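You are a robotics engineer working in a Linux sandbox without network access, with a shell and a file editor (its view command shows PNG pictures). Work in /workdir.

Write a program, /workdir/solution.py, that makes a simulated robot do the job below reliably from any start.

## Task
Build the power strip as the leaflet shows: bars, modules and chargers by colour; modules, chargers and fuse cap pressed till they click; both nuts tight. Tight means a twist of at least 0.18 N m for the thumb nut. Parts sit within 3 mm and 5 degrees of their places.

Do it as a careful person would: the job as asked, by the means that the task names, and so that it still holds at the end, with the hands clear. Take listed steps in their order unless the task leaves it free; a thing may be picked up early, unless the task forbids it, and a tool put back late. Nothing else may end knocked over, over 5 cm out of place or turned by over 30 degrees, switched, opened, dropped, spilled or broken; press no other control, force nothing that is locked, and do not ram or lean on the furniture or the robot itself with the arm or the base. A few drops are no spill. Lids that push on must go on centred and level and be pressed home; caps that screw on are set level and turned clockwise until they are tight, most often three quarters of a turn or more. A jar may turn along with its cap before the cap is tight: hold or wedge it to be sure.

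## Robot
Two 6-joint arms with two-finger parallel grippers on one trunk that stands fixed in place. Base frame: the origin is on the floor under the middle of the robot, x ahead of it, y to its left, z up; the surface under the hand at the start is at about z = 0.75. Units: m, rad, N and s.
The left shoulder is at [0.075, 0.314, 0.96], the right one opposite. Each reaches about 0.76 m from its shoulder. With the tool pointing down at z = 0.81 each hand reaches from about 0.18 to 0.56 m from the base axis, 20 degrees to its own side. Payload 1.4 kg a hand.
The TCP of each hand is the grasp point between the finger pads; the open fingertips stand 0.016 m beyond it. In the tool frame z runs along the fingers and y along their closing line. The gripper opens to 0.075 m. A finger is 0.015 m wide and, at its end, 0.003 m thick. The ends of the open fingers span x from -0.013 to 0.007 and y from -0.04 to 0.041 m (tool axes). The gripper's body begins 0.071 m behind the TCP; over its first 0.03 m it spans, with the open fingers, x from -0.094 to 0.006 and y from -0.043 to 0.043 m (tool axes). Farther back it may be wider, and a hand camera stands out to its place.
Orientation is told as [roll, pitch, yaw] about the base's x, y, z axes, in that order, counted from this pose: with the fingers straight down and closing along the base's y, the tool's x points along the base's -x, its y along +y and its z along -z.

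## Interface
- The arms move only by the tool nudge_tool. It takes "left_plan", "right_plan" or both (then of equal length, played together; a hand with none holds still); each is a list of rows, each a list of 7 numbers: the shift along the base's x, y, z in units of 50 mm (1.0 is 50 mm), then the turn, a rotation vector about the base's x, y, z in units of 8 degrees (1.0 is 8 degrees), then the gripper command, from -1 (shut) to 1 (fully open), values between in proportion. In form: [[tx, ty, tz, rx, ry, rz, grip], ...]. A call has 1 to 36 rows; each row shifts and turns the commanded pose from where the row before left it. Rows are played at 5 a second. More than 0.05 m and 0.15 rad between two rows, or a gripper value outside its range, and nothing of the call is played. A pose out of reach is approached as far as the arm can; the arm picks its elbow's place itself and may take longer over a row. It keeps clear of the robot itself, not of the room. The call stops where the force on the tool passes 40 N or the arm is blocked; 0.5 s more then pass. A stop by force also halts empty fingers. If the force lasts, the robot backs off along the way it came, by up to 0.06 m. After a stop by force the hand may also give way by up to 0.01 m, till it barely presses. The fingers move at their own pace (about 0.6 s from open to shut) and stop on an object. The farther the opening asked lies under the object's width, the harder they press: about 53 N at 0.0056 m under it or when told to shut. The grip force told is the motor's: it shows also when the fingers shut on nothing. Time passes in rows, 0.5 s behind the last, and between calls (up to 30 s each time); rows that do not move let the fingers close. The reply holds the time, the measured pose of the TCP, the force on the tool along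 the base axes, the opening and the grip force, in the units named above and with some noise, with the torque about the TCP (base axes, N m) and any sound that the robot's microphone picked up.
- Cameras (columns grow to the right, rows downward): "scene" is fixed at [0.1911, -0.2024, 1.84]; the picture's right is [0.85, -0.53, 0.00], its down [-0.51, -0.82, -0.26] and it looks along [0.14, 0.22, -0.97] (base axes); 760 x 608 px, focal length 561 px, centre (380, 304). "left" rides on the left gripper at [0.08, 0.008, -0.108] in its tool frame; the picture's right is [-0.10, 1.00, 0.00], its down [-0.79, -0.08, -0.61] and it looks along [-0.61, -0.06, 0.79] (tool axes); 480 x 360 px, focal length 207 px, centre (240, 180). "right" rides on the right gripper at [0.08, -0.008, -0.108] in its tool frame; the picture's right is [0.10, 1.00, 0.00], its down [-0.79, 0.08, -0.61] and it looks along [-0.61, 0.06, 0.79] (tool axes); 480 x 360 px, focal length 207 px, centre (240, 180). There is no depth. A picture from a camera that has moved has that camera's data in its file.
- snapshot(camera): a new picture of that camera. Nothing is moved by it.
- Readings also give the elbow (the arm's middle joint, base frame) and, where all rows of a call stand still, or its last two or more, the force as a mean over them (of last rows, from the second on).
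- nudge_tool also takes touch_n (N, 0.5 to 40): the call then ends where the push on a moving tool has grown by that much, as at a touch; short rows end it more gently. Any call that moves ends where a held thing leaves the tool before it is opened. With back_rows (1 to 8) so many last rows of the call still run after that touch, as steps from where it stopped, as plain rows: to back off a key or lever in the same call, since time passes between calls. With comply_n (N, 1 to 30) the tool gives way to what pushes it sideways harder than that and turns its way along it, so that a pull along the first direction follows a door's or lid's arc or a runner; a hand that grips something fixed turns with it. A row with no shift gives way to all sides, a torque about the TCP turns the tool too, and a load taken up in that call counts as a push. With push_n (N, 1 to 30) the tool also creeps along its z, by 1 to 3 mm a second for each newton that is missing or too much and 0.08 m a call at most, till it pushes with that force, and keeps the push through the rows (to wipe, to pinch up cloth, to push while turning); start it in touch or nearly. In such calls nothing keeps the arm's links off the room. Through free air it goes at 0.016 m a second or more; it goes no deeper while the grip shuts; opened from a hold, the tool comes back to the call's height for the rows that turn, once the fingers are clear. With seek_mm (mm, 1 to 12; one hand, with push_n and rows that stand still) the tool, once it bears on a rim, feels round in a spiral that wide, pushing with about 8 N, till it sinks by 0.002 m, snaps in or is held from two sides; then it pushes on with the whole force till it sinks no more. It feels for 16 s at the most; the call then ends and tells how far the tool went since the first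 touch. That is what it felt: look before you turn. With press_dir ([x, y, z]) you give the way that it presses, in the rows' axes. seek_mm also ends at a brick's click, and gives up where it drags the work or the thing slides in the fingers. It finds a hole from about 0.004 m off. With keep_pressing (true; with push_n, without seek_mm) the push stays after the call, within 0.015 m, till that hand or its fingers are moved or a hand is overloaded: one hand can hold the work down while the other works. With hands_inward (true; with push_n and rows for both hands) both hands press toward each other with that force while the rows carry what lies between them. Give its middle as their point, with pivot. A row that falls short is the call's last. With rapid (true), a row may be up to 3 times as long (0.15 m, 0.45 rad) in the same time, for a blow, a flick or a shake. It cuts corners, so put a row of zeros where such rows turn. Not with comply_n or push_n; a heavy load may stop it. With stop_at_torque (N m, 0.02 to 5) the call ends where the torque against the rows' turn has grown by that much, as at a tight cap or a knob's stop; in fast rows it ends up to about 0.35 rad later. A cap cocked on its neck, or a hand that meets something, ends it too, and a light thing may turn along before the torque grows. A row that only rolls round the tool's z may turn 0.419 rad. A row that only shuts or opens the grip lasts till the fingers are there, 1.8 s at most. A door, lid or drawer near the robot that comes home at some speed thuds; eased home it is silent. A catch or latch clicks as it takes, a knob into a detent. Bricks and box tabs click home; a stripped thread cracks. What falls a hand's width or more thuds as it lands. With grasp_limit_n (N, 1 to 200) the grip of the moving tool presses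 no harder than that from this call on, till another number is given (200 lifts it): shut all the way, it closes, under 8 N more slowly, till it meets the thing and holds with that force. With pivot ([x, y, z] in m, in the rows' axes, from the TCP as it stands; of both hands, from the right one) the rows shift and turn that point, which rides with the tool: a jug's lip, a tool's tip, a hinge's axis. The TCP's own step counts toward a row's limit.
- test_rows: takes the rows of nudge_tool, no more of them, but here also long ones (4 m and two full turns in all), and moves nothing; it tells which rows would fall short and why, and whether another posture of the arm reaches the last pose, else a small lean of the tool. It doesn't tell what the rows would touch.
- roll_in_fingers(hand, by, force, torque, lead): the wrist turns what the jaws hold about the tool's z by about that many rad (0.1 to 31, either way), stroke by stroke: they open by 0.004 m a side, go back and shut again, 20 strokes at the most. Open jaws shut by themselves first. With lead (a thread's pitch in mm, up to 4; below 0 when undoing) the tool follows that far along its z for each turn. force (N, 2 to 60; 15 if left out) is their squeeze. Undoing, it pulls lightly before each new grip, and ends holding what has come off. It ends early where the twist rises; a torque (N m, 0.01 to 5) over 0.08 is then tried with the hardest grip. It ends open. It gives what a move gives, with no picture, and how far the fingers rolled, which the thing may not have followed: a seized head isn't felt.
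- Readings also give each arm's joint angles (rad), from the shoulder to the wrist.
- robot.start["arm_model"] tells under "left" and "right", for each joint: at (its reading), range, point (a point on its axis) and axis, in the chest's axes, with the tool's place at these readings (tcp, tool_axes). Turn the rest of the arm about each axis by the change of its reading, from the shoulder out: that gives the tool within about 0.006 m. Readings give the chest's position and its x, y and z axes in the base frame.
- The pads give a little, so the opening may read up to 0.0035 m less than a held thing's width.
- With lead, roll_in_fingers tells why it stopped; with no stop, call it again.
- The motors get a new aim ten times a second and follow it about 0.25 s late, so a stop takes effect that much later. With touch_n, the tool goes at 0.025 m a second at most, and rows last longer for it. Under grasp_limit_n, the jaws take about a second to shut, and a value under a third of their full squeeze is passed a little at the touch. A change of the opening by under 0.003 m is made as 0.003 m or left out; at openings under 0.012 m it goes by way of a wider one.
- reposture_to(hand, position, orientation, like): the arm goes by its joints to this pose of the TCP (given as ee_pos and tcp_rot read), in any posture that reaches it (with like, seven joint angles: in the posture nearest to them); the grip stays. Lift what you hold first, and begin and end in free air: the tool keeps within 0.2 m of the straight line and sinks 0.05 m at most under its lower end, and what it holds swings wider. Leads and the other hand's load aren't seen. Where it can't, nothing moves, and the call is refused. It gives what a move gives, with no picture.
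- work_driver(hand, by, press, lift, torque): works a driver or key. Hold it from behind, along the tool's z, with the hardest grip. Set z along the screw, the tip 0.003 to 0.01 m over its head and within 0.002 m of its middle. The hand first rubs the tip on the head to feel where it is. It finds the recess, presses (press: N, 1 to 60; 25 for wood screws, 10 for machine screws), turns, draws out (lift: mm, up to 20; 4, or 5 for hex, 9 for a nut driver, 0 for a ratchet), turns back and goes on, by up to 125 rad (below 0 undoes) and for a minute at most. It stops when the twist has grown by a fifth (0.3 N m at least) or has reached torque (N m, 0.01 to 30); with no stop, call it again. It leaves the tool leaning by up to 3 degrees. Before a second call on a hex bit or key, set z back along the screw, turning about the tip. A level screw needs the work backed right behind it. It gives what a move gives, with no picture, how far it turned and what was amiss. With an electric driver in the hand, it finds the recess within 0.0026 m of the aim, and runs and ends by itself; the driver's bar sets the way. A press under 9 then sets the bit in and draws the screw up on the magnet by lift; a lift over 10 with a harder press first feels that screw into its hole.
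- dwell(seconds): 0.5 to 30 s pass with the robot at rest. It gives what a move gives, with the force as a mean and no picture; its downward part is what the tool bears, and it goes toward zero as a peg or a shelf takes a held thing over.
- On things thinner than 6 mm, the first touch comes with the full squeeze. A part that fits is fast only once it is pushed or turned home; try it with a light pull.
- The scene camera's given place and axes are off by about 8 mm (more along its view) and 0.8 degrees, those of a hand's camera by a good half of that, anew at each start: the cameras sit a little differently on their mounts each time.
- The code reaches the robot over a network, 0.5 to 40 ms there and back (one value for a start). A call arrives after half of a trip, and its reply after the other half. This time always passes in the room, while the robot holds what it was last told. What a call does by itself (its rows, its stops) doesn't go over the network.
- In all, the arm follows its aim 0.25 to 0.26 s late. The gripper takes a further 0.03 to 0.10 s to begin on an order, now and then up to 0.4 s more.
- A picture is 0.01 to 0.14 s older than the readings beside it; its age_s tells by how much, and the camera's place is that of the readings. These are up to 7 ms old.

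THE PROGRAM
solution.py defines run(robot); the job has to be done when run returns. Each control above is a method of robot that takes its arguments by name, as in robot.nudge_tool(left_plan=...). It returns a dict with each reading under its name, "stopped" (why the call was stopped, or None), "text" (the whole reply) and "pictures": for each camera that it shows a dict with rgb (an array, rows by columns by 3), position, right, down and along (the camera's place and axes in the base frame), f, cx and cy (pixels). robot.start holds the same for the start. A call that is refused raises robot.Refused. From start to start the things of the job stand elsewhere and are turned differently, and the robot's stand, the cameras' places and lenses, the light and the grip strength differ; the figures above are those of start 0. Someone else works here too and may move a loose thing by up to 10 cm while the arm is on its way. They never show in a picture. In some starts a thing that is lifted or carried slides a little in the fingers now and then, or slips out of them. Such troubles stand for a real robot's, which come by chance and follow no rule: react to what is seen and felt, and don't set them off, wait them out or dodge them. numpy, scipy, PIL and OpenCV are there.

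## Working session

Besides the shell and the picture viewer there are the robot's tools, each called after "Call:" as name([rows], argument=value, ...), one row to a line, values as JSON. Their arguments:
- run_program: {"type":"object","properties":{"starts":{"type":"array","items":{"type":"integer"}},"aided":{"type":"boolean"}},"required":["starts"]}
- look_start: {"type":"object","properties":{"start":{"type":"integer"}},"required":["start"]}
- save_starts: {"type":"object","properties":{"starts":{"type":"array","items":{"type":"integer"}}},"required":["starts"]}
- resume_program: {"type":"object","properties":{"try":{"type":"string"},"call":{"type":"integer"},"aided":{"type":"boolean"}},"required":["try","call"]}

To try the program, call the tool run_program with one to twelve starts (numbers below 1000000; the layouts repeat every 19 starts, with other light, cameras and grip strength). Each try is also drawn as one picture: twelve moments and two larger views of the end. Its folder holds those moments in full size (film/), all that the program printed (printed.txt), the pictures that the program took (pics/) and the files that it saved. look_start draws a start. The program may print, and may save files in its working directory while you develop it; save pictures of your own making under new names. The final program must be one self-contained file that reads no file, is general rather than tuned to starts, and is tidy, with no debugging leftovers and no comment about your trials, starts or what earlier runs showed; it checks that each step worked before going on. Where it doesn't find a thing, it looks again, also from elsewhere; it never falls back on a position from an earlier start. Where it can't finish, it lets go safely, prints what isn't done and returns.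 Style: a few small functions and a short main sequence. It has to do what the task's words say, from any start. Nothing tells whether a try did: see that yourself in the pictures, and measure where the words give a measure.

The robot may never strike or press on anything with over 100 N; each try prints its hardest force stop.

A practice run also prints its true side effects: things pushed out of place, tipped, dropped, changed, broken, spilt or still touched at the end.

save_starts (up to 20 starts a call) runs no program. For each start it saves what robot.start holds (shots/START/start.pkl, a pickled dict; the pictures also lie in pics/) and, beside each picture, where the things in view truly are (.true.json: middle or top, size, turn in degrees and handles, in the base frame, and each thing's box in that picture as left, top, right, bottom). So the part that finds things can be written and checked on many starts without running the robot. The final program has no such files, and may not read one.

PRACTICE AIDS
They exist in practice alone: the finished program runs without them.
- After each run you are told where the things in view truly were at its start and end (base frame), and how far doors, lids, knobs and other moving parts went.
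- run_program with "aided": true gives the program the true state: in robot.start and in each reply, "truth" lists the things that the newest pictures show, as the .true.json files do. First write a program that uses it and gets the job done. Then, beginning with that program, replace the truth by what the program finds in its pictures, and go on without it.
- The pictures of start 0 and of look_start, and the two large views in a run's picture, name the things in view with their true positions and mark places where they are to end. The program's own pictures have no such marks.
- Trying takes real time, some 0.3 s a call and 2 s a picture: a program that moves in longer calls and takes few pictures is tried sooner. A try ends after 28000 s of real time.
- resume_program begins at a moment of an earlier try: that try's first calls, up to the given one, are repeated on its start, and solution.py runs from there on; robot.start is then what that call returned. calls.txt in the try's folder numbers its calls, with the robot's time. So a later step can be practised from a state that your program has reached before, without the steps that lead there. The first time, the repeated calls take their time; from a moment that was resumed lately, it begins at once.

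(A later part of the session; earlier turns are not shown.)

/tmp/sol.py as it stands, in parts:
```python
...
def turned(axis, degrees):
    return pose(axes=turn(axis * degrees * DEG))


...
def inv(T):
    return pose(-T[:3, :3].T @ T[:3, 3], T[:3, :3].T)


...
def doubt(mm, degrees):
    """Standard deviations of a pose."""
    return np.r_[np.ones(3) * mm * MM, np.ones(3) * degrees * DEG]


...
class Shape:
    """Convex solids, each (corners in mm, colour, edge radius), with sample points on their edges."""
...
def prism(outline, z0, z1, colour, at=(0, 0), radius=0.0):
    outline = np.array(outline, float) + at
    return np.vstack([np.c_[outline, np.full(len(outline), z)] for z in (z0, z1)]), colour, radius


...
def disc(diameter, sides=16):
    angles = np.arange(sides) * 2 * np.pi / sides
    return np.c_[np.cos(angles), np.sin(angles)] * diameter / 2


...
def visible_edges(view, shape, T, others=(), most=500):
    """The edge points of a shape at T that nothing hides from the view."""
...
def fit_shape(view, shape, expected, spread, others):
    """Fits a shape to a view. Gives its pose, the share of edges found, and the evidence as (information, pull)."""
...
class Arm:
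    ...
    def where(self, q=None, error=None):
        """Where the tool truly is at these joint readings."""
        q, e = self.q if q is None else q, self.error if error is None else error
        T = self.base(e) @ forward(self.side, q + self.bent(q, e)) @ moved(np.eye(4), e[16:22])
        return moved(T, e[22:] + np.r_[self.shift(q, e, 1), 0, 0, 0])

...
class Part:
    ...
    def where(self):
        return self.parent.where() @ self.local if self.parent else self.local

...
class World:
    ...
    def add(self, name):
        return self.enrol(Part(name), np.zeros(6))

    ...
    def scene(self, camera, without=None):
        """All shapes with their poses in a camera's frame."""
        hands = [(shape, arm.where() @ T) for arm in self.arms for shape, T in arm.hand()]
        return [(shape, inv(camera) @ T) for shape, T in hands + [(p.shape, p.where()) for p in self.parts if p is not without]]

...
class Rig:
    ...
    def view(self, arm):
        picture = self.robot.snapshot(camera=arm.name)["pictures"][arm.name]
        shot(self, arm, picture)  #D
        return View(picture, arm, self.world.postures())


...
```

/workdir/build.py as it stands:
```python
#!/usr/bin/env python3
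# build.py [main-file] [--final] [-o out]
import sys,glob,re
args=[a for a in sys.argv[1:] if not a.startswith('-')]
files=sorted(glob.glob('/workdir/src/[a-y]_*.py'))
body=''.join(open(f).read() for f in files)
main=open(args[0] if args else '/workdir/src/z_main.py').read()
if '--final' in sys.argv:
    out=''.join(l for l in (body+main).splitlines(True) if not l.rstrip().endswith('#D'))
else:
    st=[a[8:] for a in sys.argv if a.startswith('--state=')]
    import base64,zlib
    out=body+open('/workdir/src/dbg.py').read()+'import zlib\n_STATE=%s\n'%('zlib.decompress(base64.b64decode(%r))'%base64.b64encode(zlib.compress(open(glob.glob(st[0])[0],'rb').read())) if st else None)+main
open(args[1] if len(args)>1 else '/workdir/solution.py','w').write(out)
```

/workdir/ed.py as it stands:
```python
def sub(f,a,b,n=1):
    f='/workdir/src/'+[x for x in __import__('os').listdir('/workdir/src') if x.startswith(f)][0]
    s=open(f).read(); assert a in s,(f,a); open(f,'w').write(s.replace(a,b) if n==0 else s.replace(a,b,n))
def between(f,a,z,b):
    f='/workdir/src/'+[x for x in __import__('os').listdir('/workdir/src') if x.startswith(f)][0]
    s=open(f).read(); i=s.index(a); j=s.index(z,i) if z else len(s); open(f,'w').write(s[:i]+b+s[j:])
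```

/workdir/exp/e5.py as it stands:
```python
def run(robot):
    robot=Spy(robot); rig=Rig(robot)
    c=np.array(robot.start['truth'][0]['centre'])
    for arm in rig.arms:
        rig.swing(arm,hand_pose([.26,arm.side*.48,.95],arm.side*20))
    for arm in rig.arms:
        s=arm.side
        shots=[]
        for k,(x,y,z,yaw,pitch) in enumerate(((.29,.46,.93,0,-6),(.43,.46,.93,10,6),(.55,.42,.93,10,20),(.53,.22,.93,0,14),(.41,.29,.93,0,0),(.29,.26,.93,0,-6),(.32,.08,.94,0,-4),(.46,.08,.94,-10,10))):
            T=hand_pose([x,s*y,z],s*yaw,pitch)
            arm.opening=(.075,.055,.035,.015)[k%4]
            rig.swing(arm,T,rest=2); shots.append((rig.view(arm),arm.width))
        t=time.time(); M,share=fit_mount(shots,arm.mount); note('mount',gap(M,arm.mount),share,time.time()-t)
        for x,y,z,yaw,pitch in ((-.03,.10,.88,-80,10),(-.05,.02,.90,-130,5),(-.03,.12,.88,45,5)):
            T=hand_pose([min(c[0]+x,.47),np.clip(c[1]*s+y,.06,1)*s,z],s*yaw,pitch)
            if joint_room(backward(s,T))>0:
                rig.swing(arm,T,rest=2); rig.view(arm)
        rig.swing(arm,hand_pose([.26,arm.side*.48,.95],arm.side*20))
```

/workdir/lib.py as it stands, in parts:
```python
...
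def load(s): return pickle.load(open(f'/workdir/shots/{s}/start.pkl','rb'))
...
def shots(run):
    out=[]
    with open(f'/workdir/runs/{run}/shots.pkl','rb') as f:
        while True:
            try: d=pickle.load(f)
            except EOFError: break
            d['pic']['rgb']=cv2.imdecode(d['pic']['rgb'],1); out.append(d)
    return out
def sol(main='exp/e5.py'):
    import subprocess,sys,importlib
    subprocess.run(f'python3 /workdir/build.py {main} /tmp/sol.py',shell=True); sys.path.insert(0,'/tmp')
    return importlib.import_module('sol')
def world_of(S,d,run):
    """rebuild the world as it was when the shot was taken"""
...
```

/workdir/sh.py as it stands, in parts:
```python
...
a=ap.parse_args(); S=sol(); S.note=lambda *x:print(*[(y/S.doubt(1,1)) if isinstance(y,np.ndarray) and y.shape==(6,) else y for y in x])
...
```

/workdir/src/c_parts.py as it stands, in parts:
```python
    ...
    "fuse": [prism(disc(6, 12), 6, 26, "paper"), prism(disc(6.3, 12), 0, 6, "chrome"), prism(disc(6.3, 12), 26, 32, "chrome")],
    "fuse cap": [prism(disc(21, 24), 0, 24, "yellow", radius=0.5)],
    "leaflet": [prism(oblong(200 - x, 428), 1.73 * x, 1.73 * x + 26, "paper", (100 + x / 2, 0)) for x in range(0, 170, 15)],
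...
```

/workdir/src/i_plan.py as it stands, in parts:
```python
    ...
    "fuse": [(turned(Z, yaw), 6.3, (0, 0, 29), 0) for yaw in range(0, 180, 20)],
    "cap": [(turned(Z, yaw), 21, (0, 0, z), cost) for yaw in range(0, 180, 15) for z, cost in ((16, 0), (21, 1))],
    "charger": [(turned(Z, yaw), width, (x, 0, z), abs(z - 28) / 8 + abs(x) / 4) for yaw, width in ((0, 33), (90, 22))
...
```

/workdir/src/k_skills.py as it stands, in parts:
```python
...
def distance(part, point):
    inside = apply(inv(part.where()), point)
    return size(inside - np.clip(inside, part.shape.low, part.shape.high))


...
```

```bash
cd /workdir && grep -E '^off|TRUE|PLACED|=====|way|hand|heard|KEEP|Err|Troub|^see.*(cap|charger|fuse )' runs/030*/log.txt | sed -E "s/'size': \[[^]]*\], //; s/, 'foot_top_z': \[[^]]*\]//; s/'centre': //; s/ +/ /g" | cut -c1-170
```

```text
off 12 [-0.8 0.8 7.3 0.1 0.1 0. ]
 TRUE fuse est [381.6 98.3 822.4] 77.9 true {[0.381, 0.097, 0.825], 'yaw': -102.0, 'tilt': 1}
off 20 [-1.1 0.7 0. 0. 0. -0.1]
 TRUE fuse est [381.4 98.5 815.2] 77.8 true {[0.381, 0.097, 0.819], 'yaw': -102.0, 'tilt': 1}
off 28 [-1.6 0.8 -4.8 -0.2 0.2 0.1]
 TRUE fuse est [381.6 99. 810.3] 77.9 true {[0.381, 0.097, 0.815], 'yaw': -102.0, 'tilt': 1}
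off end [-0.8 0.7 -2. -0.2 -0.1 -0.1]
see left fuse 29 0.9 False [-0.2 0.6 -0.2 -0.6 0.4 0.3]
PLACED True [-0.3 1. -1.6 0.6 0. 0. ]
 TRUE fuse est [381.6 97.8 813.5] 77.9 true {[0.381, 0.097, 0.815], 'yaw': -102.0, 'tilt': 0}
 TRUE chassis est [387.1 -27.4 785.6] -87.1 true {[0.387, -0.029, 0.784], 'yaw': -87.0, 'tilt': 0}
===== fuse cap
KEEP 762 before fuse cap
way fuse cap 3.2046 [(0, 3094, 18)] 24 2
see left fuse cap 35 0.97 False [-1.8 -0.5 1.8 -0.2 -0.4 0.1]
see left fuse cap 33 0.92 False [-0.7 -0.1 1.6 -0.1 -0.2 -0.2]
see left fuse cap 33 0.9 False [-0.6 0.3 -1.1 0.1 -0.3 -0.1]
 TRUE fuse cap est [572.4 258.7 761.2] 106.3 true None
see left fuse cap 31 0.88 False [-0.4 -0.5 0.6 0.4 0.4 0.3]
 TRUE fuse cap est [571.5 258.4 790.7] 106.4 true None
in hand [ 0.8 -0.4 -1.1 -0.6 0.5 0. ] 0.0196
KEEP 778 over fuse cap
see left fuse cap 31 0.87 True [-0.1 -0.8 2.5 3.5 -0.4 -0.3]
see left fuse 22 0.88 False [-0. 0.3 -0.4 -0.3 0.1 0. ]
see left fuse cap 29 0.89 False [0. 0. 0. 0. 0. 0.]
see left fuse 16 0.95 False [-0.1 0.4 -0.6 -0.5 -0.1 -0.1]
see left fuse cap 29 0.96 False [0. 0. 0. 0. 0. 0.]
off h 18 [ 0. 0.2 18.2 0. -0.1 -0.1]
off h 14 [-0.1 0.2 14. 0. -0. -0.1]
off h 10 [-0.4 -0.3 9.7 -0. -0. -0.1]
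off h 6 [-0.3 -0. 5.3 -0. -0. -0.1]
off h 2 [-0.7 -0.8 1.3 -0.1 0. 0. ]
off 3 [-1.1 -0.9 -1.8 -0.2 0.1 -0.2]
 TRUE fuse cap est [380. 98.5 821.3] 167.7 true {[0.377, 0.1, 0.827], 'yaw': 168.0, 'tilt': 3}
off 6 [-1.2 -0.8 -2.3 -0.2 0.1 -0.2]
 TRUE fuse cap est [380.1 98.6 820.8] 167.7 true {[0.377, 0.1, 0.827], 'yaw': 168.0, 'tilt': 3}
off 9 [-1.4 -1.2 -2.7 -0.4 0.2 -0.2]
 TRUE fuse cap est [379.8 98.8 820.4] 167.7 true {[0.377, 0.1, 0.827], 'yaw': 168.0, 'tilt': 3}
off 12 [-1.6 -1.1 -3.1 -0.3 0.3 -0.2]
 TRUE fuse cap est [379.8 98.9 820. ] 167.7 true {[0.377, 0.1, 0.827], 'yaw': 168.0, 'tilt': 3}
off 16 [-1.5 -1.1 -3.6 -0.4 0.4 -0.2]
 TRUE fuse cap est [379.9 98.9 819.5] 167.7 true {[0.377, 0.1, 0.827], 'yaw': 168.0, 'tilt': 3}
off 20 [-1.5 -1.4 -4.1 -0.4 0.4 -0.1]
 TRUE fuse cap est [379.6 98.8 819. ] 167.7 true {[0.377, 0.1, 0.827], 'yaw': 168.0, 'tilt': 3}
off 25 [-2. -1.3 -4.9 -0.5 0.5 -0.1]
 TRUE fuse cap est [379.6 99.3 818.2] 167.7 true {[0.377, 0.1, 0.827], 'yaw': 168.0, 'tilt': 3}
off 30 [-3.1 -2.8 -6.8 -0.9 0.8 -0.1]
 TRUE fuse cap est [378.2 100.2 816.3] 167.7 true {[0.377, 0.1, 0.827], 'yaw': 168.0, 'tilt': 3}
off end [-1.5 -0.9 -1.8 -0.4 0.4 -0. ]
see left fuse cap 26 0.87 False [ 0.4 0.4 -1.2 -1.7 1.4 1.2]
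PLACED True [-2.2 -1.2 -0.9 2. 1. 0. ]
 TRUE fuse cap est [379.2 99.3 822.2] 167.8 true {[0.377, 0.1, 0.827], 'yaw': 168.0, 'tilt': 3}
 TRUE chassis est [387.2 -27.4 785.6] -87.2 true {[0.388, -0.029, 0.784], 'yaw': -87.0, 'tilt': 0}
===== white charger
KEEP 812 before white charger
way white charger 9.4031 [(1, 1826, 2)] 2 2
see right blue charger 118 0.63 False [ 0.3 -0.7 -1.2 0. -0.4 -0.3]
see right white charger 112 0.48 False [0. 0. 0. 0. 0. 0.]
 raise Trouble("it is not where it was")
<run_path>.Trouble: it is not where it was
```

```bash
cd /workdir && export OMP_NUM_THREADS=1 && grep -E 'shot|^see.*cap' runs/030*/log.txt | cut -c1-30 | paste -sd' ' | cut -c1-900; python3 sh.py 030_start40 5 7 8 10 11 19 -s 2.5 -c 160,100,320,250 -k 3; cp v/a.png v/b.png; python3 sh.py 030_start40 5 7 8 10 11 19 -s 2.5 -c 160,100,320,250 -k 3 -n; python3 -c "
import cv2,numpy as np
cv2.imwrite('v/a.png',np.vstack([cv2.imread('v/a.png'),cv2.imread('v/b.png')]))"
```

```text
#754 shot 0 left #756 shot 1 left #758 shot 2 left #762 shot 3 left #764 shot 4 left see left fuse cap 35 0.97 Fals #768 shot 5 left see left fuse cap 33 0.92 Fals #774 shot 6 left see left fuse cap 33 0.9 False #777 shot 7 left see left fuse cap 31 0.88 Fals #779 shot 8 left see left fuse cap 31 0.87 True #784 shot 9 left see left fuse cap 29 0.89 Fals #786 shot 10 left see left fuse cap 29 0.96 Fals #794 shot 11 left #796 shot 12 left #798 shot 13 left #800 shot 14 left #802 shot 15 left #804 shot 16 left #806 shot 17 left #808 shot 18 left #812 shot 19 left see left fuse cap 26 0.87 Fals #815 shot 20 right
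```

View /workdir/v/a.png

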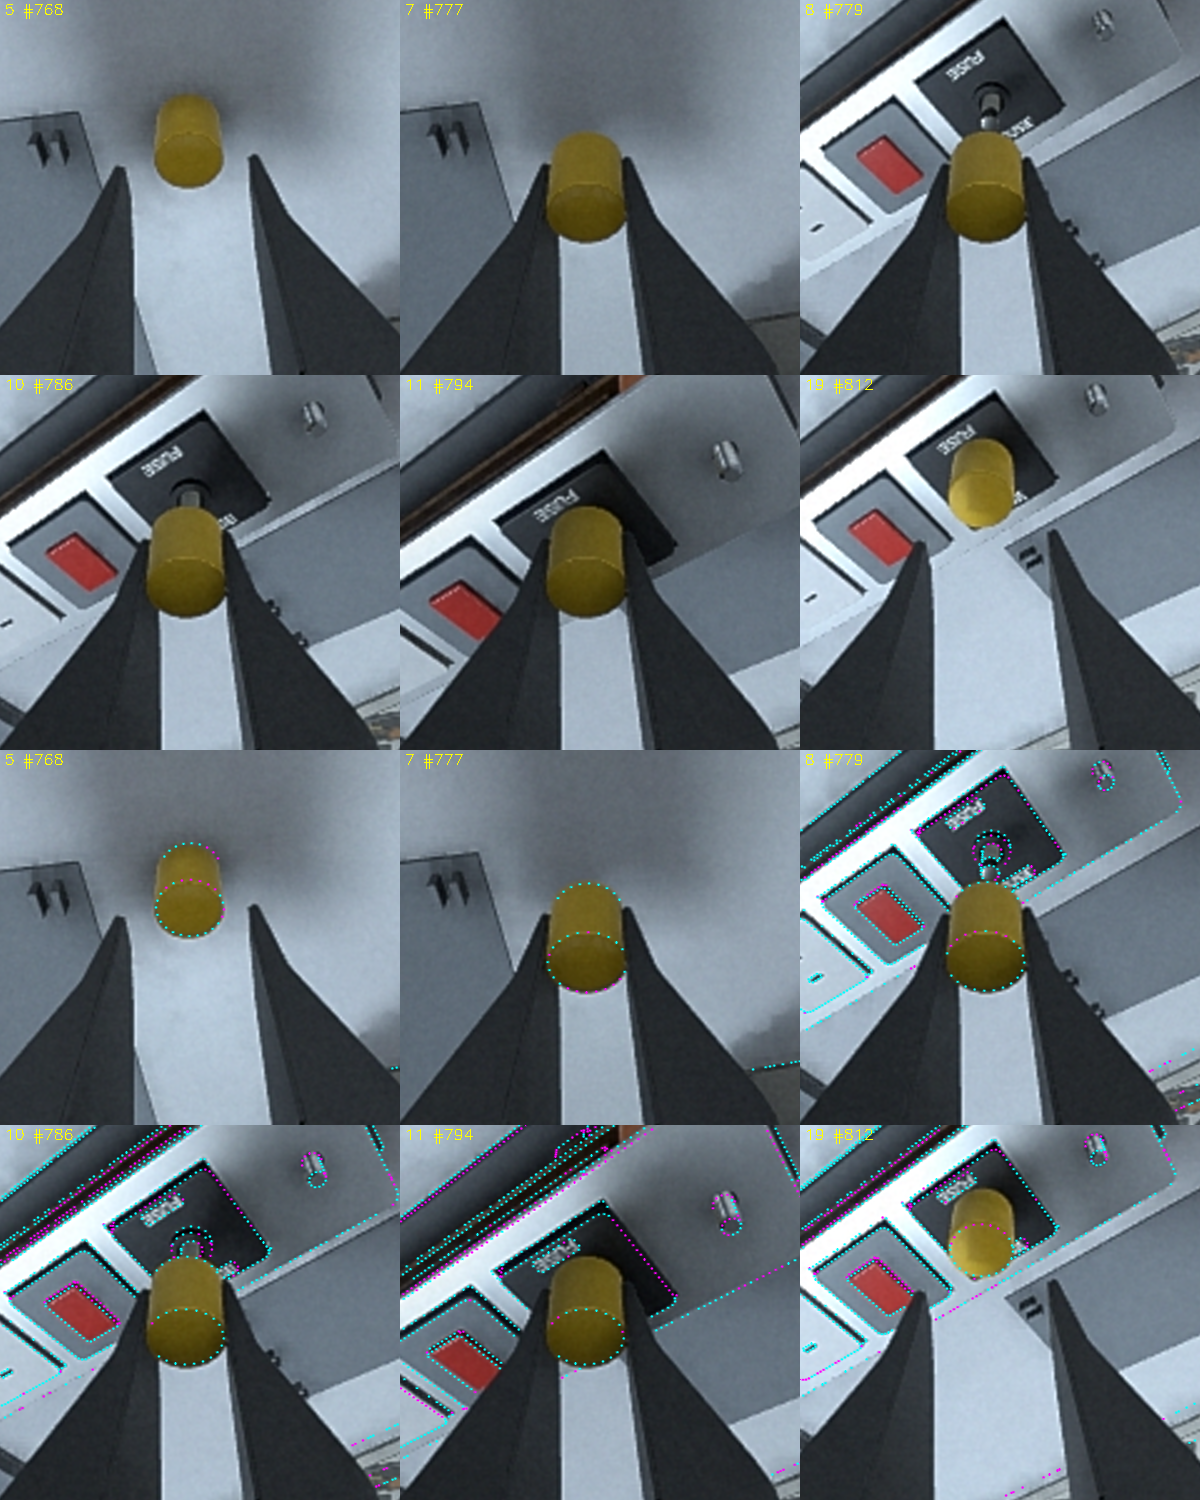

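```bash
cd /workdir && export OMP_NUM_THREADS=1 && python3 - <<'E'
from lib import *
import glob,json
seen=set()
for f in glob.glob('shots/*/pics/*.true.json'):
    d=json.load(open(f)); d=d if isinstance(d,list) else d.get('things',d)
    for t in d:
        if any(k in t['name'] for k in ('cap','cartridge','charger')):
            k=(t['name'],tuple(t['size']),t.get('tilt'),t['centre'][2],tuple(t.get('foot_top_z',())))
            if k not in seen: seen.add(k); print(k)
E
cat t22.py; cat src/b_shape.py; sed -n 1,200p src/d_view.py
```

```text
('cartridge fuse', (0.006, 0.006, 0.032), 0, 0.769, (0.753, 0.785))
('fuse cap', (0.021, 0.021, 0.024), 0, 0.762, (0.75, 0.774))
('white test charger', (0.022, 0.033, 0.06), 90, 0.761, (0.75, 0.772))
# scan a dimension: replace text in the solids function, measure mean share + residual on close-up shots
from lib import *
import sys,inspect,re
S=sol(); S.note=lambda *a:None
def scan(run,name,func,old,values,args=(),step=3,maxd=0.12,pick=None):
    sh=shots(run)
    src=inspect.getsource(getattr(S,func)) if func else None
    items=[]
    for i,d in enumerate(sh):
        w,arm,v=world_of(S,d,run)
        for p in w.parts:
            if p.name!=name or S.distance(p,arm.where()[:3,3])>maxd: continue
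            if pick and not pick(i,p,arm): continue
            items.append((w,arm,v,p))
    items=items[::max(1,len(items)//24)]
    for val in values:
        ns=dict(vars(S)); s=src
        for o,n in zip(old,val): 
            assert o in s,o
            s=s.replace(o,n)
        exec(s,ns); shape=S.Shape(ns[func](*args)); out=[]
        for w,arm,v,p in items:
            C=arm.where()@arm.mount; T=S.inv(C)@p.where(); others=w.scene(C,p)
            T2,share,ev=S.fit_shape(v,shape,T,np.diag(S.doubt(1.5,.5)**2),others)
            e=S.visible_edges(v,shape,T2,others)
            if len(e.points)<40: continue
            o,wt,_=e.offsets(T2,1.5); out.append(e.weight@((wt>0)*np.exp(-o**2/(2*.4**2)))/e.weight.sum())
        print(name,val,len(out),np.mean(out).round(4))
if __name__=='__main__':
    R='017_start21'
    scan(R,'chassis','chassis_solids',['6, 26,',', 26, STUD'],[('6, %g,'%z,', %g, STUD'%z) for z in (25,26,27,28,29)],pick=lambda i,p,a:i<60,maxd=.2)
    scan(R,'chassis','chassis_solids',['0, 6,','6, 26',', 6, colour','6, 17'],[('0, %g,'%z,'%g, 28'%z,', %g, colour'%z,'%g, 17'%z) for z in (5,6,7,8,9)],pick=lambda i,p,a:i<60,maxd=.2)
    scan(R,'deck','deck_solids',['0, 4,',', 4, "h',', 4, 9',', 4, col'],[('0, %g,'%z,', %g, "h'%z,', %g, 9'%z,', %g, col'%z) for z in (3,4,5,6)])
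# ---------------------------------------------------------------- shapes

class Shape:
    """Convex solids, each (corners in mm, colour, edge radius), with sample points on their edges."""

    def __init__(self, solids, spacing=2.0):
        self.solids = [corners * MM for corners, _, _ in solids]
        self.corners, self.body = np.vstack(self.solids), max(self.solids, key=lambda solid: np.ptp(solid, axis=0).prod())
        self.colours = np.array([COLOURS[colour] for _, colour, _ in solids])
        self.matt = np.array([colour not in ("chrome", "brass", "hole") for _, colour, _ in solids])
        planes, rows, self.first, offset = [], [], [], 0
        for index, (corners, _, radius) in enumerate(solids):
            hull = ConvexHull(corners * MM)
            printed = np.ptp(corners, axis=0).min() < 0.15
            self.first.append(sum(map(len, planes)))
            planes.append(np.unique(hull.equations.round(7), axis=0))
            for a, b in {(a, b) for a, near in enumerate(hull.neighbors) for b in near if a < b}:
                na, nb = hull.equations[a, :3], hull.equations[b, :3]
                i, j = np.intersect1d(hull.simplices[a], hull.simplices[b])
                if na @ nb > 0.9999 or (printed and i < len(corners) / 2):
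                    continue
                count = int(max(1, round(size(corners[i] - corners[j]) / spacing)))
                rows += [[offset + i, offset + j, (k + 0.5) / count, index, radius * MM, *na, *nb] for k in range(count)]
            offset += len(corners)
        self.planes = np.vstack(planes).astype(np.float32)
        rows = np.array(rows)
        self.ends, self.part = rows[:, :2].astype(int), rows[:, 2:3]
        start, end = self.corners[self.ends.T]
        self.points, self.tangents = start + (end - start) * self.part, unit(end - start)
        self.owner, self.radius = rows[:, 3].astype(int), rows[:, 4:5]
        self.faces, self.lines = rows[:, 5:].reshape(-1, 2, 3), self.ends @ [len(self.corners), 1]
        self.low, self.high = self.corners.min(0), self.corners.max(0)

    def cast(self, T, rays):
        """Depth and solid first met by each camera ray, with the shape at T in the camera's frame."""
        normals = self.planes[:, :3] @ T[:3, :3].T.astype(np.float32)
        height = (normals @ T[:3, 3] - self.planes[:, 3]).astype(np.float32)
        slope = normals @ rays.T.astype(np.float32) + np.float32(1e-12)
        depth = height[:, None] / slope
        enter = np.maximum.reduceat(np.where(slope < 0, depth, 0), self.first)
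        leave = np.minimum.reduceat(np.where(slope > 0, depth, 9), self.first)
        enter[(enter >= leave) | (enter <= 0)] = 9
        return enter.min(0), enter.argmin(0)


def prism(outline, z0, z1, colour, at=(0, 0), radius=0.0):
    outline = np.array(outline, float) + at
    return np.vstack([np.c_[outline, np.full(len(outline), z)] for z in (z0, z1)]), colour, radius


def oblong(length, width, corner=0.0):
    signs = np.array([[1, 1], [-1, 1], [-1, -1], [1, -1]])
    angles = np.linspace(0, 90, 4) * DEG if corner else [0]
    return [s * [length / 2 - corner, width / 2 - corner] + corner * np.array([np.cos(a + k * np.pi / 2), np.sin(a + k * np.pi / 2)])
            for k, s in enumerate(signs) for a in angles]


def disc(diameter, sides=16):
    angles = np.arange(sides) * 2 * np.pi / sides
    return np.c_[np.cos(angles), np.sin(angles)] * diameter / 2


def decal(outline, z, colour, at=(0, 0)):
    return prism(outline, z, z + 0.1, colour, at)


# ---------------------------------------------------------------- pictures

OPPONENT = np.array([[0.33, 0.33, 0.33], [0.7, -0.7, 0], [0.4, 0.4, -0.8]], np.float32)


class View:
    """One picture, in brightness and two colour channels, scaled so that the table is white."""

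    def __init__(self, picture, arm=None, postures=None):
        self.arm, self.postures, self.free = arm, postures, None
        self.focal, self.centre = picture["f"], np.array([picture["cx"], picture["cy"]]) - 0.5
        rgb = np.asarray(picture["rgb"], np.float32)
        self.extent = np.array(rgb.shape[1::-1])
        few = rgb[::4, ::4].reshape(-1, 3)
        grey = few[np.ptp(few, axis=1) <= 0.3 * few.max(1) + 5]
        low, high = np.percentile(grey.sum(1), [70, 92])
        self.rgb = rgb / np.maximum(grey[(grey.sum(1) >= low) & (grey.sum(1) <= high)].mean(0), 40)
        self.image = self.rgb @ OPPONENT.T
        self.slopes = {}

    def pixels(self, points):
        return self.centre + self.focal * points[..., :2] / np.maximum(points[..., 2:], 1e-3)

    def rays(self, pixels):
        return np.c_[(pixels - self.centre) / self.focal, np.ones(len(pixels))]

    def inside(self, pixels, margin=3):
        return ((pixels >= margin) & (pixels <= self.extent - 1 - margin)).all(-1)

    def change(self, pixels, across, blur):
        """Change of colour over an edge at these pixels (samples x places x 2), along each sample's normal."""
        if blur not in self.slopes:
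            smooth = cv2.GaussianBlur(self.image, (0, 0), blur)
            self.slopes[blur] = [cv2.Scharr(smooth, -1, k, 1 - k) * np.hypot(blur, 1.1) * 2.5 / 32 for k in (1, 0)]
        pixels = np.ascontiguousarray(pixels, np.float32)
        return sum(cv2.remap(slope, pixels, None, cv2.INTER_LINEAR) * across[:, k, None, None].astype(np.float32)
                   for k, slope in enumerate(self.slopes[blur]))


def first_hit(view, scene, pixels):
    """Depth and colour that the scene, a list of (shape, pose in the camera's frame), shows at the pixels."""
    depth, colour = np.full(len(pixels), 9.0), np.ones((len(pixels), 3))
    for shape, T in scene:
        corners = apply(T, shape.corners)
        box = view.pixels(corners)
        near = np.flatnonzero(((pixels >= box.min(0)) & (pixels <= box.max(0))).all(1))
        if len(near) and corners[:, 2].max() > 0:
            hit, solid = shape.cast(T, view.rays(pixels[near]))
            closer = hit < depth[near]
            depth[near[closer]], colour[near[closer]] = hit[closer], shape.colours[solid[closer]]
    return depth, colour


def visible_edges(view, shape, T, others=(), most=500):
    """The edge points of a shape at T that nothing hides from the view."""
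    points, faces = apply(T, shape.points), shape.faces @ T[:3, :3].T
    facing = np.einsum("nfk,nk->nf", faces, points) < 0
    rim, outward = facing[:, 0] != facing[:, 1], unit(faces.sum(1))
    sharp = (faces[:, 0] * faces[:, 1]).sum(1) < 0.8
    keep = np.flatnonzero((rim | (sharp & facing.all(1))) & (points[:, 2] > 0.02) & view.inside(view.pixels(points)))
    keep = keep[np.argsort(np.random.default_rng(0).random(len(keep)) * points[keep, 2] ** 2)[:3 * most]]
    points, outward, radius = points[keep], outward[keep], shape.radius[keep] * sharp[keep, None]
    side = unit(np.cross(points, shape.tangents[keep] @ T[:3, :3].T))
    side *= np.where((side * outward).sum(1) < 0, -1, 1)[:, None]
    across = unit(side[:, :2])
    probes = view.pixels(points) + np.array([-1.3, -0.25, 0.25, 1.3])[:, None, None] * across
    depth, colour = first_hit(view, [(shape, T), *others], probes.reshape(-1, 2))
    depth, colour = depth.reshape(4, -1) - points[:, 2], colour.reshape(4, -1, 3)
    slack = 1.5 * points[:, 2] / view.focal
    contrast = (colour[2] + colour[3] - colour[0] - colour[1]) / 2 @ OPPONENT.T
    bend = np.abs(depth[0] - depth[1] - depth[2] + depth[3]) + np.abs(depth[1] - depth[2] - (depth[0] - depth[3]) / 5.2)
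    own = (colour[1] == shape.colours[shape.owner[keep]]).all(1)
    good = own & (depth[1:3].min(0) > -slack) & (depth.min(0) > -6 * slack) & ((size(contrast) > 0.05) | (bend > 0.4 * slack))
    contrast[(colour[1:3] == COLOURS["chrome"]).all(2).any(0)] = 0
    contrast[(colour[1:3] == COLOURS["brass"]).all(2).any(0), 0] = 0
    points += radius * (np.where(rim[keep, None], side, outward) - 1.41 * outward)
    good = np.flatnonzero(good)[:most]
    return Edges(view, apply(inv(T), points[good]), across[good], contrast[good], keep[good])


class Edges:
    """Edge points of one thing, their normals in a view, and the change of colour expected over each."""

    def __init__(self, view, points, across, contrast, index=None):
        self.view, self.points, self.across, self.plain, self.index = view, points, across, size(contrast) < 0.16, index
        self.gain = np.ones(contrast.shape, np.float32)
        self.gain[:, 0] = np.where(size(contrast[:, 1:]) > 0.14, np.minimum(2 * np.abs(contrast[:, 0]), 0.5), 1)
        self.contrast = np.float32(contrast * self.gain)
        self.weight = np.where(self.plain, 0.4, 1.0)

    def strength(self, pixels, blur):
        """How like its expected edge each point's surroundings are at these pixels; 1 is a clear edge."""
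        change = self.view.change(pixels, self.across, blur) * self.gain[:, None]
        along = np.einsum("nkc,nc->nk", change, unit(self.contrast))
        astray = np.sqrt(np.maximum(np.einsum("nkc,nkc->nk", change, change) - along ** 2, 0))
        coloured = (along - 0.6 * astray) / (0.03 + 0.25 * size(self.contrast)[:, None])
        return np.where(self.plain[:, None], np.abs(change[..., 0]) / 0.09, np.maximum(coloured, 0))

    def scores(self, poses, blur):
        """Share of the edges that the picture bears out, for each of many poses."""
        points = np.einsum("kij,nj->nki", poses[:, :3, :3], self.points, optimize=True) + poses[:, :3, 3]
        return self.weight @ np.tanh(0.6 * self.strength(self.view.pixels(points), blur)) / max(self.weight.sum(), 1e-9)

    def offsets(self, T, reach):
        """Pixels from each point to the nearest fitting edge, its weight, and how a step of T changes them."""
        points = apply(T, self.points)
        steps = np.arange(-reach - 0.5, reach + 0.6, 0.5)
        s = self.strength(self.view.pixels(points)[:, None] + steps[:, None] * self.across[:, None], 0.7)
        peak = (s[:, 1:-1] >= s[:, :-2]) & (s[:, 1:-1] > s[:, 2:]) & (s[:, 1:-1] > 0.45)
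        merit = peak * np.tanh(0.6 * s[:, 1:-1]) * np.exp(-0.8 * (steps[1:-1] / reach) ** 2)
        row, best = np.arange(len(s)), merit.argmax(1) + 1
        before, top, after = s[row, best - 1], s[row, best], s[row, best + 1]
        offset = steps[best] + 0.25 * np.clip((after - before) / np.maximum(2 * top - before - after, 1e-6), -1, 1)
        pull = np.c_[self.across, -(self.across * points[:, :2]).sum(1) / points[:, 2]] * self.view.focal / points[:, 2:]
        slope = np.c_[pull, np.cross(points - T[:3, 3], pull)]
        return offset, self.weight * (merit.max(1) > 0) * np.minimum(top, 1), slope


def best_guess(view, shape, T, spread, others):
    """The best-fitting of many poses drawn around T with this covariance, narrowed down round by round."""
    random, root = np.random.default_rng(1), np.linalg.cholesky(spread + 1e-14 * np.eye(6))
    mean, shrunk, best = np.zeros(6), np.eye(6), T
    for _ in range(7):
        edges = visible_edges(view, shape, best, others, 160)
        if len(edges.points) < 10:
            break
        draws = mean + np.vstack([np.zeros(6), random.normal(size=(700, 6))]) @ shrunk.T
        poses = many_moved(T, draws @ root.T)
        scatter = np.median([size(view.pixels(poses[:, :3, :3] @ p + poses[:, :3, 3]).std(0)) for p in edges.points[:9]])
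        scores = edges.scores(poses, float(np.clip(np.round(scatter / 3), 1, 4))) - 0.002 * size(draws) ** 2
        order = np.argsort(-scores)[:30]
        mean, best = draws[order[0]], poses[order[0]]
        if scatter < 2.5:
            break
        shrunk = np.linalg.cholesky(np.cov(draws[order].T) + 0.05 * shrunk @ shrunk.T)
    return best


def colour_votes(view, shape, T, others):
    """For pixels that should show a shape: the brightness expected there, and whether the colour is like its own."""
    inner = shape.body.min(0) + np.ptp(shape.body, axis=0) * np.random.default_rng(3).uniform(0.15, 0.85, (200, 3))
    pixels = view.pixels(apply(T, inner))
    pixels = pixels[view.inside(pixels)].round()
    depth, solid = shape.cast(T, view.rays(pixels))
    shown = (depth < first_hit(view, others, pixels)[0]) & shape.matt[solid]
    seen, wanted = view.image[tuple(pixels[shown].astype(int).T[::-1])], shape.colours[solid[shown]] @ OPPONENT.T
    tint, hue = seen[:, 1:] / (seen[:, :1] + 0.05), wanted[:, 1:] / (wanted[:, :1] + 0.05)
    nearest = hue * np.clip((tint * hue).sum(1) / (size(hue) ** 2 + 1e-6), 0.35, 1.8)[:, None]
    light = seen[:, 0] / wanted[:, 0]
    return np.c_[wanted[:, 0], (size(tint - nearest) < 0.13 + 0.12 * size(nearest)) & (light > 0.25) & (light < 2.2)]


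def colour_fit(votes):
    """From 0.3 to 1: how well the worst of a shape's main colours is borne out."""
    groups = [votes[votes[:, 0] == light, 1] for light in np.unique(votes[:, 0])]
    return min([1.0] + [0.3 + 1.2 * group.mean() for group in groups if len(group) > max(15, len(votes) / 4)])


def weigh(lines, weight, slope, offset):
    """Least-squares sums for edge points, where each straight line may show a quarter of a pixel off as a whole."""
    rows, members = np.c_[slope, offset], (np.unique(lines)[:, None] == lines) * weight
    sums = members @ rows
    total = rows.T @ (rows * weight[:, None]) - sums.T @ (sums / (members.sum(1, keepdims=True) + 16))
    return total[:6, :6], total[:6, 6]


def fit_shape(view, shape, expected, spread, others):
    """Fits a shape to a view. Gives its pose, the share of edges found, and the evidence as (information, pull)."""
    T, prior = best_guess(view, shape, expected, spread, others), np.linalg.inv(spread + 1e-14 * np.eye(6))
    for reaches in ((3, 2.5), (2, 1.5, 1.5)):
        edges = visible_edges(view, shape, T, others)
        if len(edges.points) < 10:
            return T, 0.0, None
        for reach in reaches:
            offset, weight, slope = edges.offsets(T, reach)
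            share = edges.weight @ ((weight > 0) & (np.abs(offset) < 0.9)) / edges.weight.sum()
            information, pull = weigh(shape.lines[edges.index], 4 * weight / (1 + (3 * offset / reach) ** 2), slope, offset)
            pull += information @ gap(T, expected)
            T = moved(expected, np.linalg.solve(information + prior, pull))
    return T, share, (information, pull)
```

```bash
cd /workdir && export OMP_NUM_THREADS=1 && cat lib.py | cut -c1-220 && python3 - <<'E'
from ed import *
sub('d_','slack = 1.5 * points[:, 2] / view.focal\n','slack = np.where(sharp[keep], 1.5, 6) * points[:, 2] / view.focal\n')
E
cat > t27.py <<'E'
# free fit of a named part in shots: along-ray shift vs the world's estimate
from lib import *
import sys
S=sol(); S.note=lambda *a:None
def free(run,name,idx,shape=None,sp=(4,1)):
    sh=shots(run); out=[]
    for i in idx:
        w,arm,v=world_of(S,sh[i],run); p=min([p for p in w.parts if p.name==name],key=lambda p:S.distance(p,arm.where()[:3,3]))
        C=arm.where()@arm.mount; T=S.inv(C)@p.where(); others=w.scene(C,p)
        T2,share,ev=S.fit_shape(v,shape or p.shape,T,np.diag(S.doubt(*sp)**2),others)
        n=len(S.visible_edges(v,shape or p.shape,T2,others).points)
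        out.append('%d: n%d %.2f %s'%(i,n,share,((C@T2)[:3,3]*1e3).round(1)))
    return ' | '.join(out)
if __name__=='__main__':
  for d,h in ((21,24),(20.5,24),(20,24),(20,23)):
    print(d,h,free('030_start40','fuse cap',[4,5,6,11,19],S.Shape([S.prism(S.disc(d,24),0,h,'yellow',radius=.5)])))
E
python3 t27.py; python3 sh.py 030_start40 6 19 20 -s 6 -c 200,135,280,215 -k 3 -n
```

```text
import pickle, json, numpy as np, cv2
def load(s): return pickle.load(open(f'/workdir/shots/{s}/start.pkl','rb'))
def truth(s):
    T={}
    for c in ('scene','left','right'):
        for t in json.load(open(f'/workdir/shots/{s}/pics/000_{c}.true.json'))['things']:
            T[(t['name'],tuple(t['centre']))]=t
    return list(T.values())
def proj(p,P):
    d=np.asarray(P,float)-p['position']
    z=d@p['along']
    return np.stack([p['cx']+p['f']*(d@p['right'])/z,p['cy']+p['f']*(d@p['down'])/z],-1)
def ortho(p,x0,x1,y0,y1,z,res):
    xs=np.arange(x1,x0,-res); ys=np.arange(y1,y0,-res)
    Y,X=np.meshgrid(ys,xs)
    uv=proj(p,np.stack([X,Y,np.full_like(X,z)],-1)).astype(np.float32)
    return cv2.remap(p['rgb'],uv[...,0]-.5,uv[...,1]-.5,cv2.INTER_CUBIC)
def save(n,im): cv2.imwrite('/workdir/v/'+n,np.ascontiguousarray(im[...,::-1]) if im.ndim==3 else im)
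def readpic(path):
    p=json.load(open(path.replace('.png','.json')))
    p={k:(np.array(v) if isinstance(v,list) else v) for k,v in p.items()}
    p['rgb']=cv2.imread(path)[...,::-1].copy()
    return p
def montage(ims,cols):
    h=max(i.shape[0] for i in ims); w=max(i.shape[1] for i in ims)
    rows=(len(ims)+cols-1)//cols
    M=np.zeros((rows*h,cols*w,3),np.uint8)
    for k,i in enumerate(ims):
        M[k//cols*h:k//cols*h+i.shape[0],k%cols*w:k%cols*w+i.shape[1]]=i
    return M
def shots(run):
    out=[]
    with open(f'/workdir/runs/{run}/shots.pkl','rb') as f:
        while True:
            try: d=pickle.load(f)
            except EOFError: break
            d['pic']['rgb']=cv2.imdecode(d['pic']['rgb'],1); out.append(d)
    return out
def sol(main='exp/e5.py'):
    import subprocess,sys,importlib
    subprocess.run(f'python3 /workdir/build.py {main} /tmp/sol.py',shell=True); sys.path.insert(0,'/tmp')
    return importlib.import_module('sol')
def world_of(S,d,run):
    """rebuild the world as it was when the shot was taken"""
    w=S.World(load(int(run.split('start')[1].split('_')[0])%19))
    w.parts=[S.Part(p['name']) for p in d['parts']]
    for a,s in zip(w.arms,d['arms']):
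        a.__dict__.update(s); a.held=None if s['held'] is None else w.parts[s['held']]
    for p,s in zip(w.parts,d['parts']):
        p.local,p.slot,p.parent=s['local'],s['slot'],None if s['parent'] is None else (w.arms+w.parts)[s['parent']]
    w.cov=d['cov']; arm=w.arms[d['arm']=='right']
    return w,arm,S.View(d['pic'],arm,w.postures())
def plot(rows,name='a.png',W=1500,H=150):
    ims=[]
    for label,ys in rows:
        ys=np.atleast_2d(np.array(ys,float)); im=np.full((H,W,3),255,np.uint8); lo,hi=np.nanmin(ys),np.nanmax(ys)
        for y,c in zip(ys,[(255,0,0),(0,150,0),(0,0,255),(0,0,0)]):
            P=np.int32(np.c_[np.linspace(5,W-5,len(y)),H-5-(y-lo)/(hi-lo+1e-12)*(H-10)]); cv2.polylines(im,[P],False,c,1,cv2.LINE_AA)
            for p in P: cv2.circle(im,tuple(p),2,c,-1)
        cv2.putText(im,'%s  %.2f..%.2f'%(label,lo,hi),(5,14),0,.5,(0,0,0)); im[-1]=0; ims.append(im)
    save(name,np.vstack(ims))
21 24 4: n57 0.97 [571.5 256.9 745.7] | 5: n57 0.96 [572.1 256.4 745.8] | 6: n57 0.65 [572.1 259.1 750.1] | 11: n30 0.98 [378.7  99.3 810.7] | 19: n57 0.90 [378.9  99.8 811.9]
20.5 24 4: n57 0.97 [571.5 258.4 748.3] | 5: n57 0.97 [572.2 257.8 748.1] | 6: n57 0.69 [572.2 260.4 751.8] | 11: n52 0.97 [378.2  99.7 811.6] | 19: n57 0.89 [377.7 100.7 814.4]
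20 24 4: n57 0.96 [571.6 259.9 751.1] | 5: n57 0.97 [572.3 259.4 750.6] | 6: n57 0.71 [572.3 261.7 753.4] | 11: n56 0.97 [376.8 100.7 813.7] | 19: n57 0.85 [376.4 101.6 816.8]
20 23 4: n57 0.96 [571.6 260.6 752.8] | 5: n57 0.97 [572.3 260.2 752.5] | 6: n57 0.67 [572.4 262.9 755.6] | 11: n57 0.97 [375.9 101.3 815.5] | 19: n57 0.90 [375.8 102.1 818.6]
```

View /workdir/v/a.png

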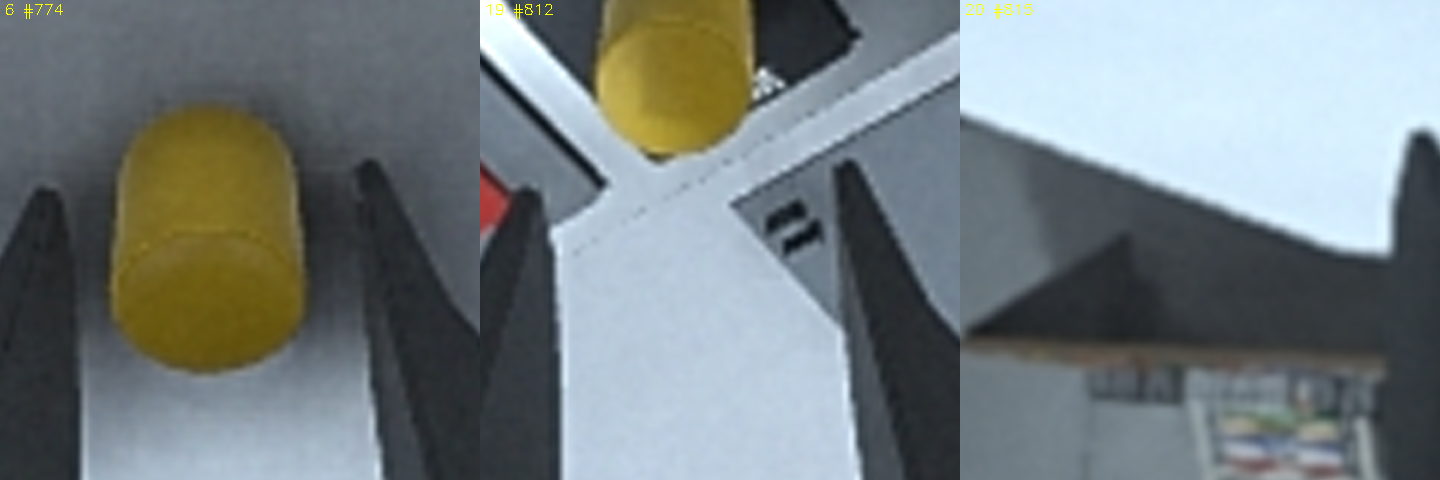

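```bash
cd /workdir && export OMP_NUM_THREADS=1 && python3 - <<'E'
from ed import *
sub('c_','prism(disc(21, 24), 0, 24','prism(disc(20.3, 24), 0, 24')
sub('i_','(turned(Z, yaw), 21,','(turned(Z, yaw), 20.3,')
E
python3 sh.py 030_start40 20 -s 1.6; cp v/a.png v/b.png; python3 sh.py 030_start40 20 -s 1.6 -n; python3 -c "
import cv2,numpy as np
cv2.imwrite('v/a.png',np.hstack([cv2.imread('v/a.png'),cv2.imread('v/b.png')]))"; tail -22 runs/030*/log.txt | head -9
```

```text
  TRUE chassis est [387.2 -27.4 785.6] -87.2 true {'centre': [0.388, -0.029, 0.784], 'size': [0.39, 0.074, 0.069], 'yaw': -87.0, 'tilt': 0, 'foot_top_z': [0.75, 0.819]}
===== white charger
KEEP 812 before white charger
way white charger 9.4031 [(1, 1826, 2)] 2 2
route left 21 0.0 0.0301
#813 1114.0 l 22  at [260.7 478.8 951.3] lag [-8.4  0.5  2.8] F [1.2 0.1 0.2] w 34.3
route right 16 0.0 0.0349
#814 1118.2 r 18  at [ 473.3 -501.6  814.5] lag [-0.6  3.2 -2.8] F [-0.1 -0.7  0.6] w 57.9
#815 shot 20 right
```

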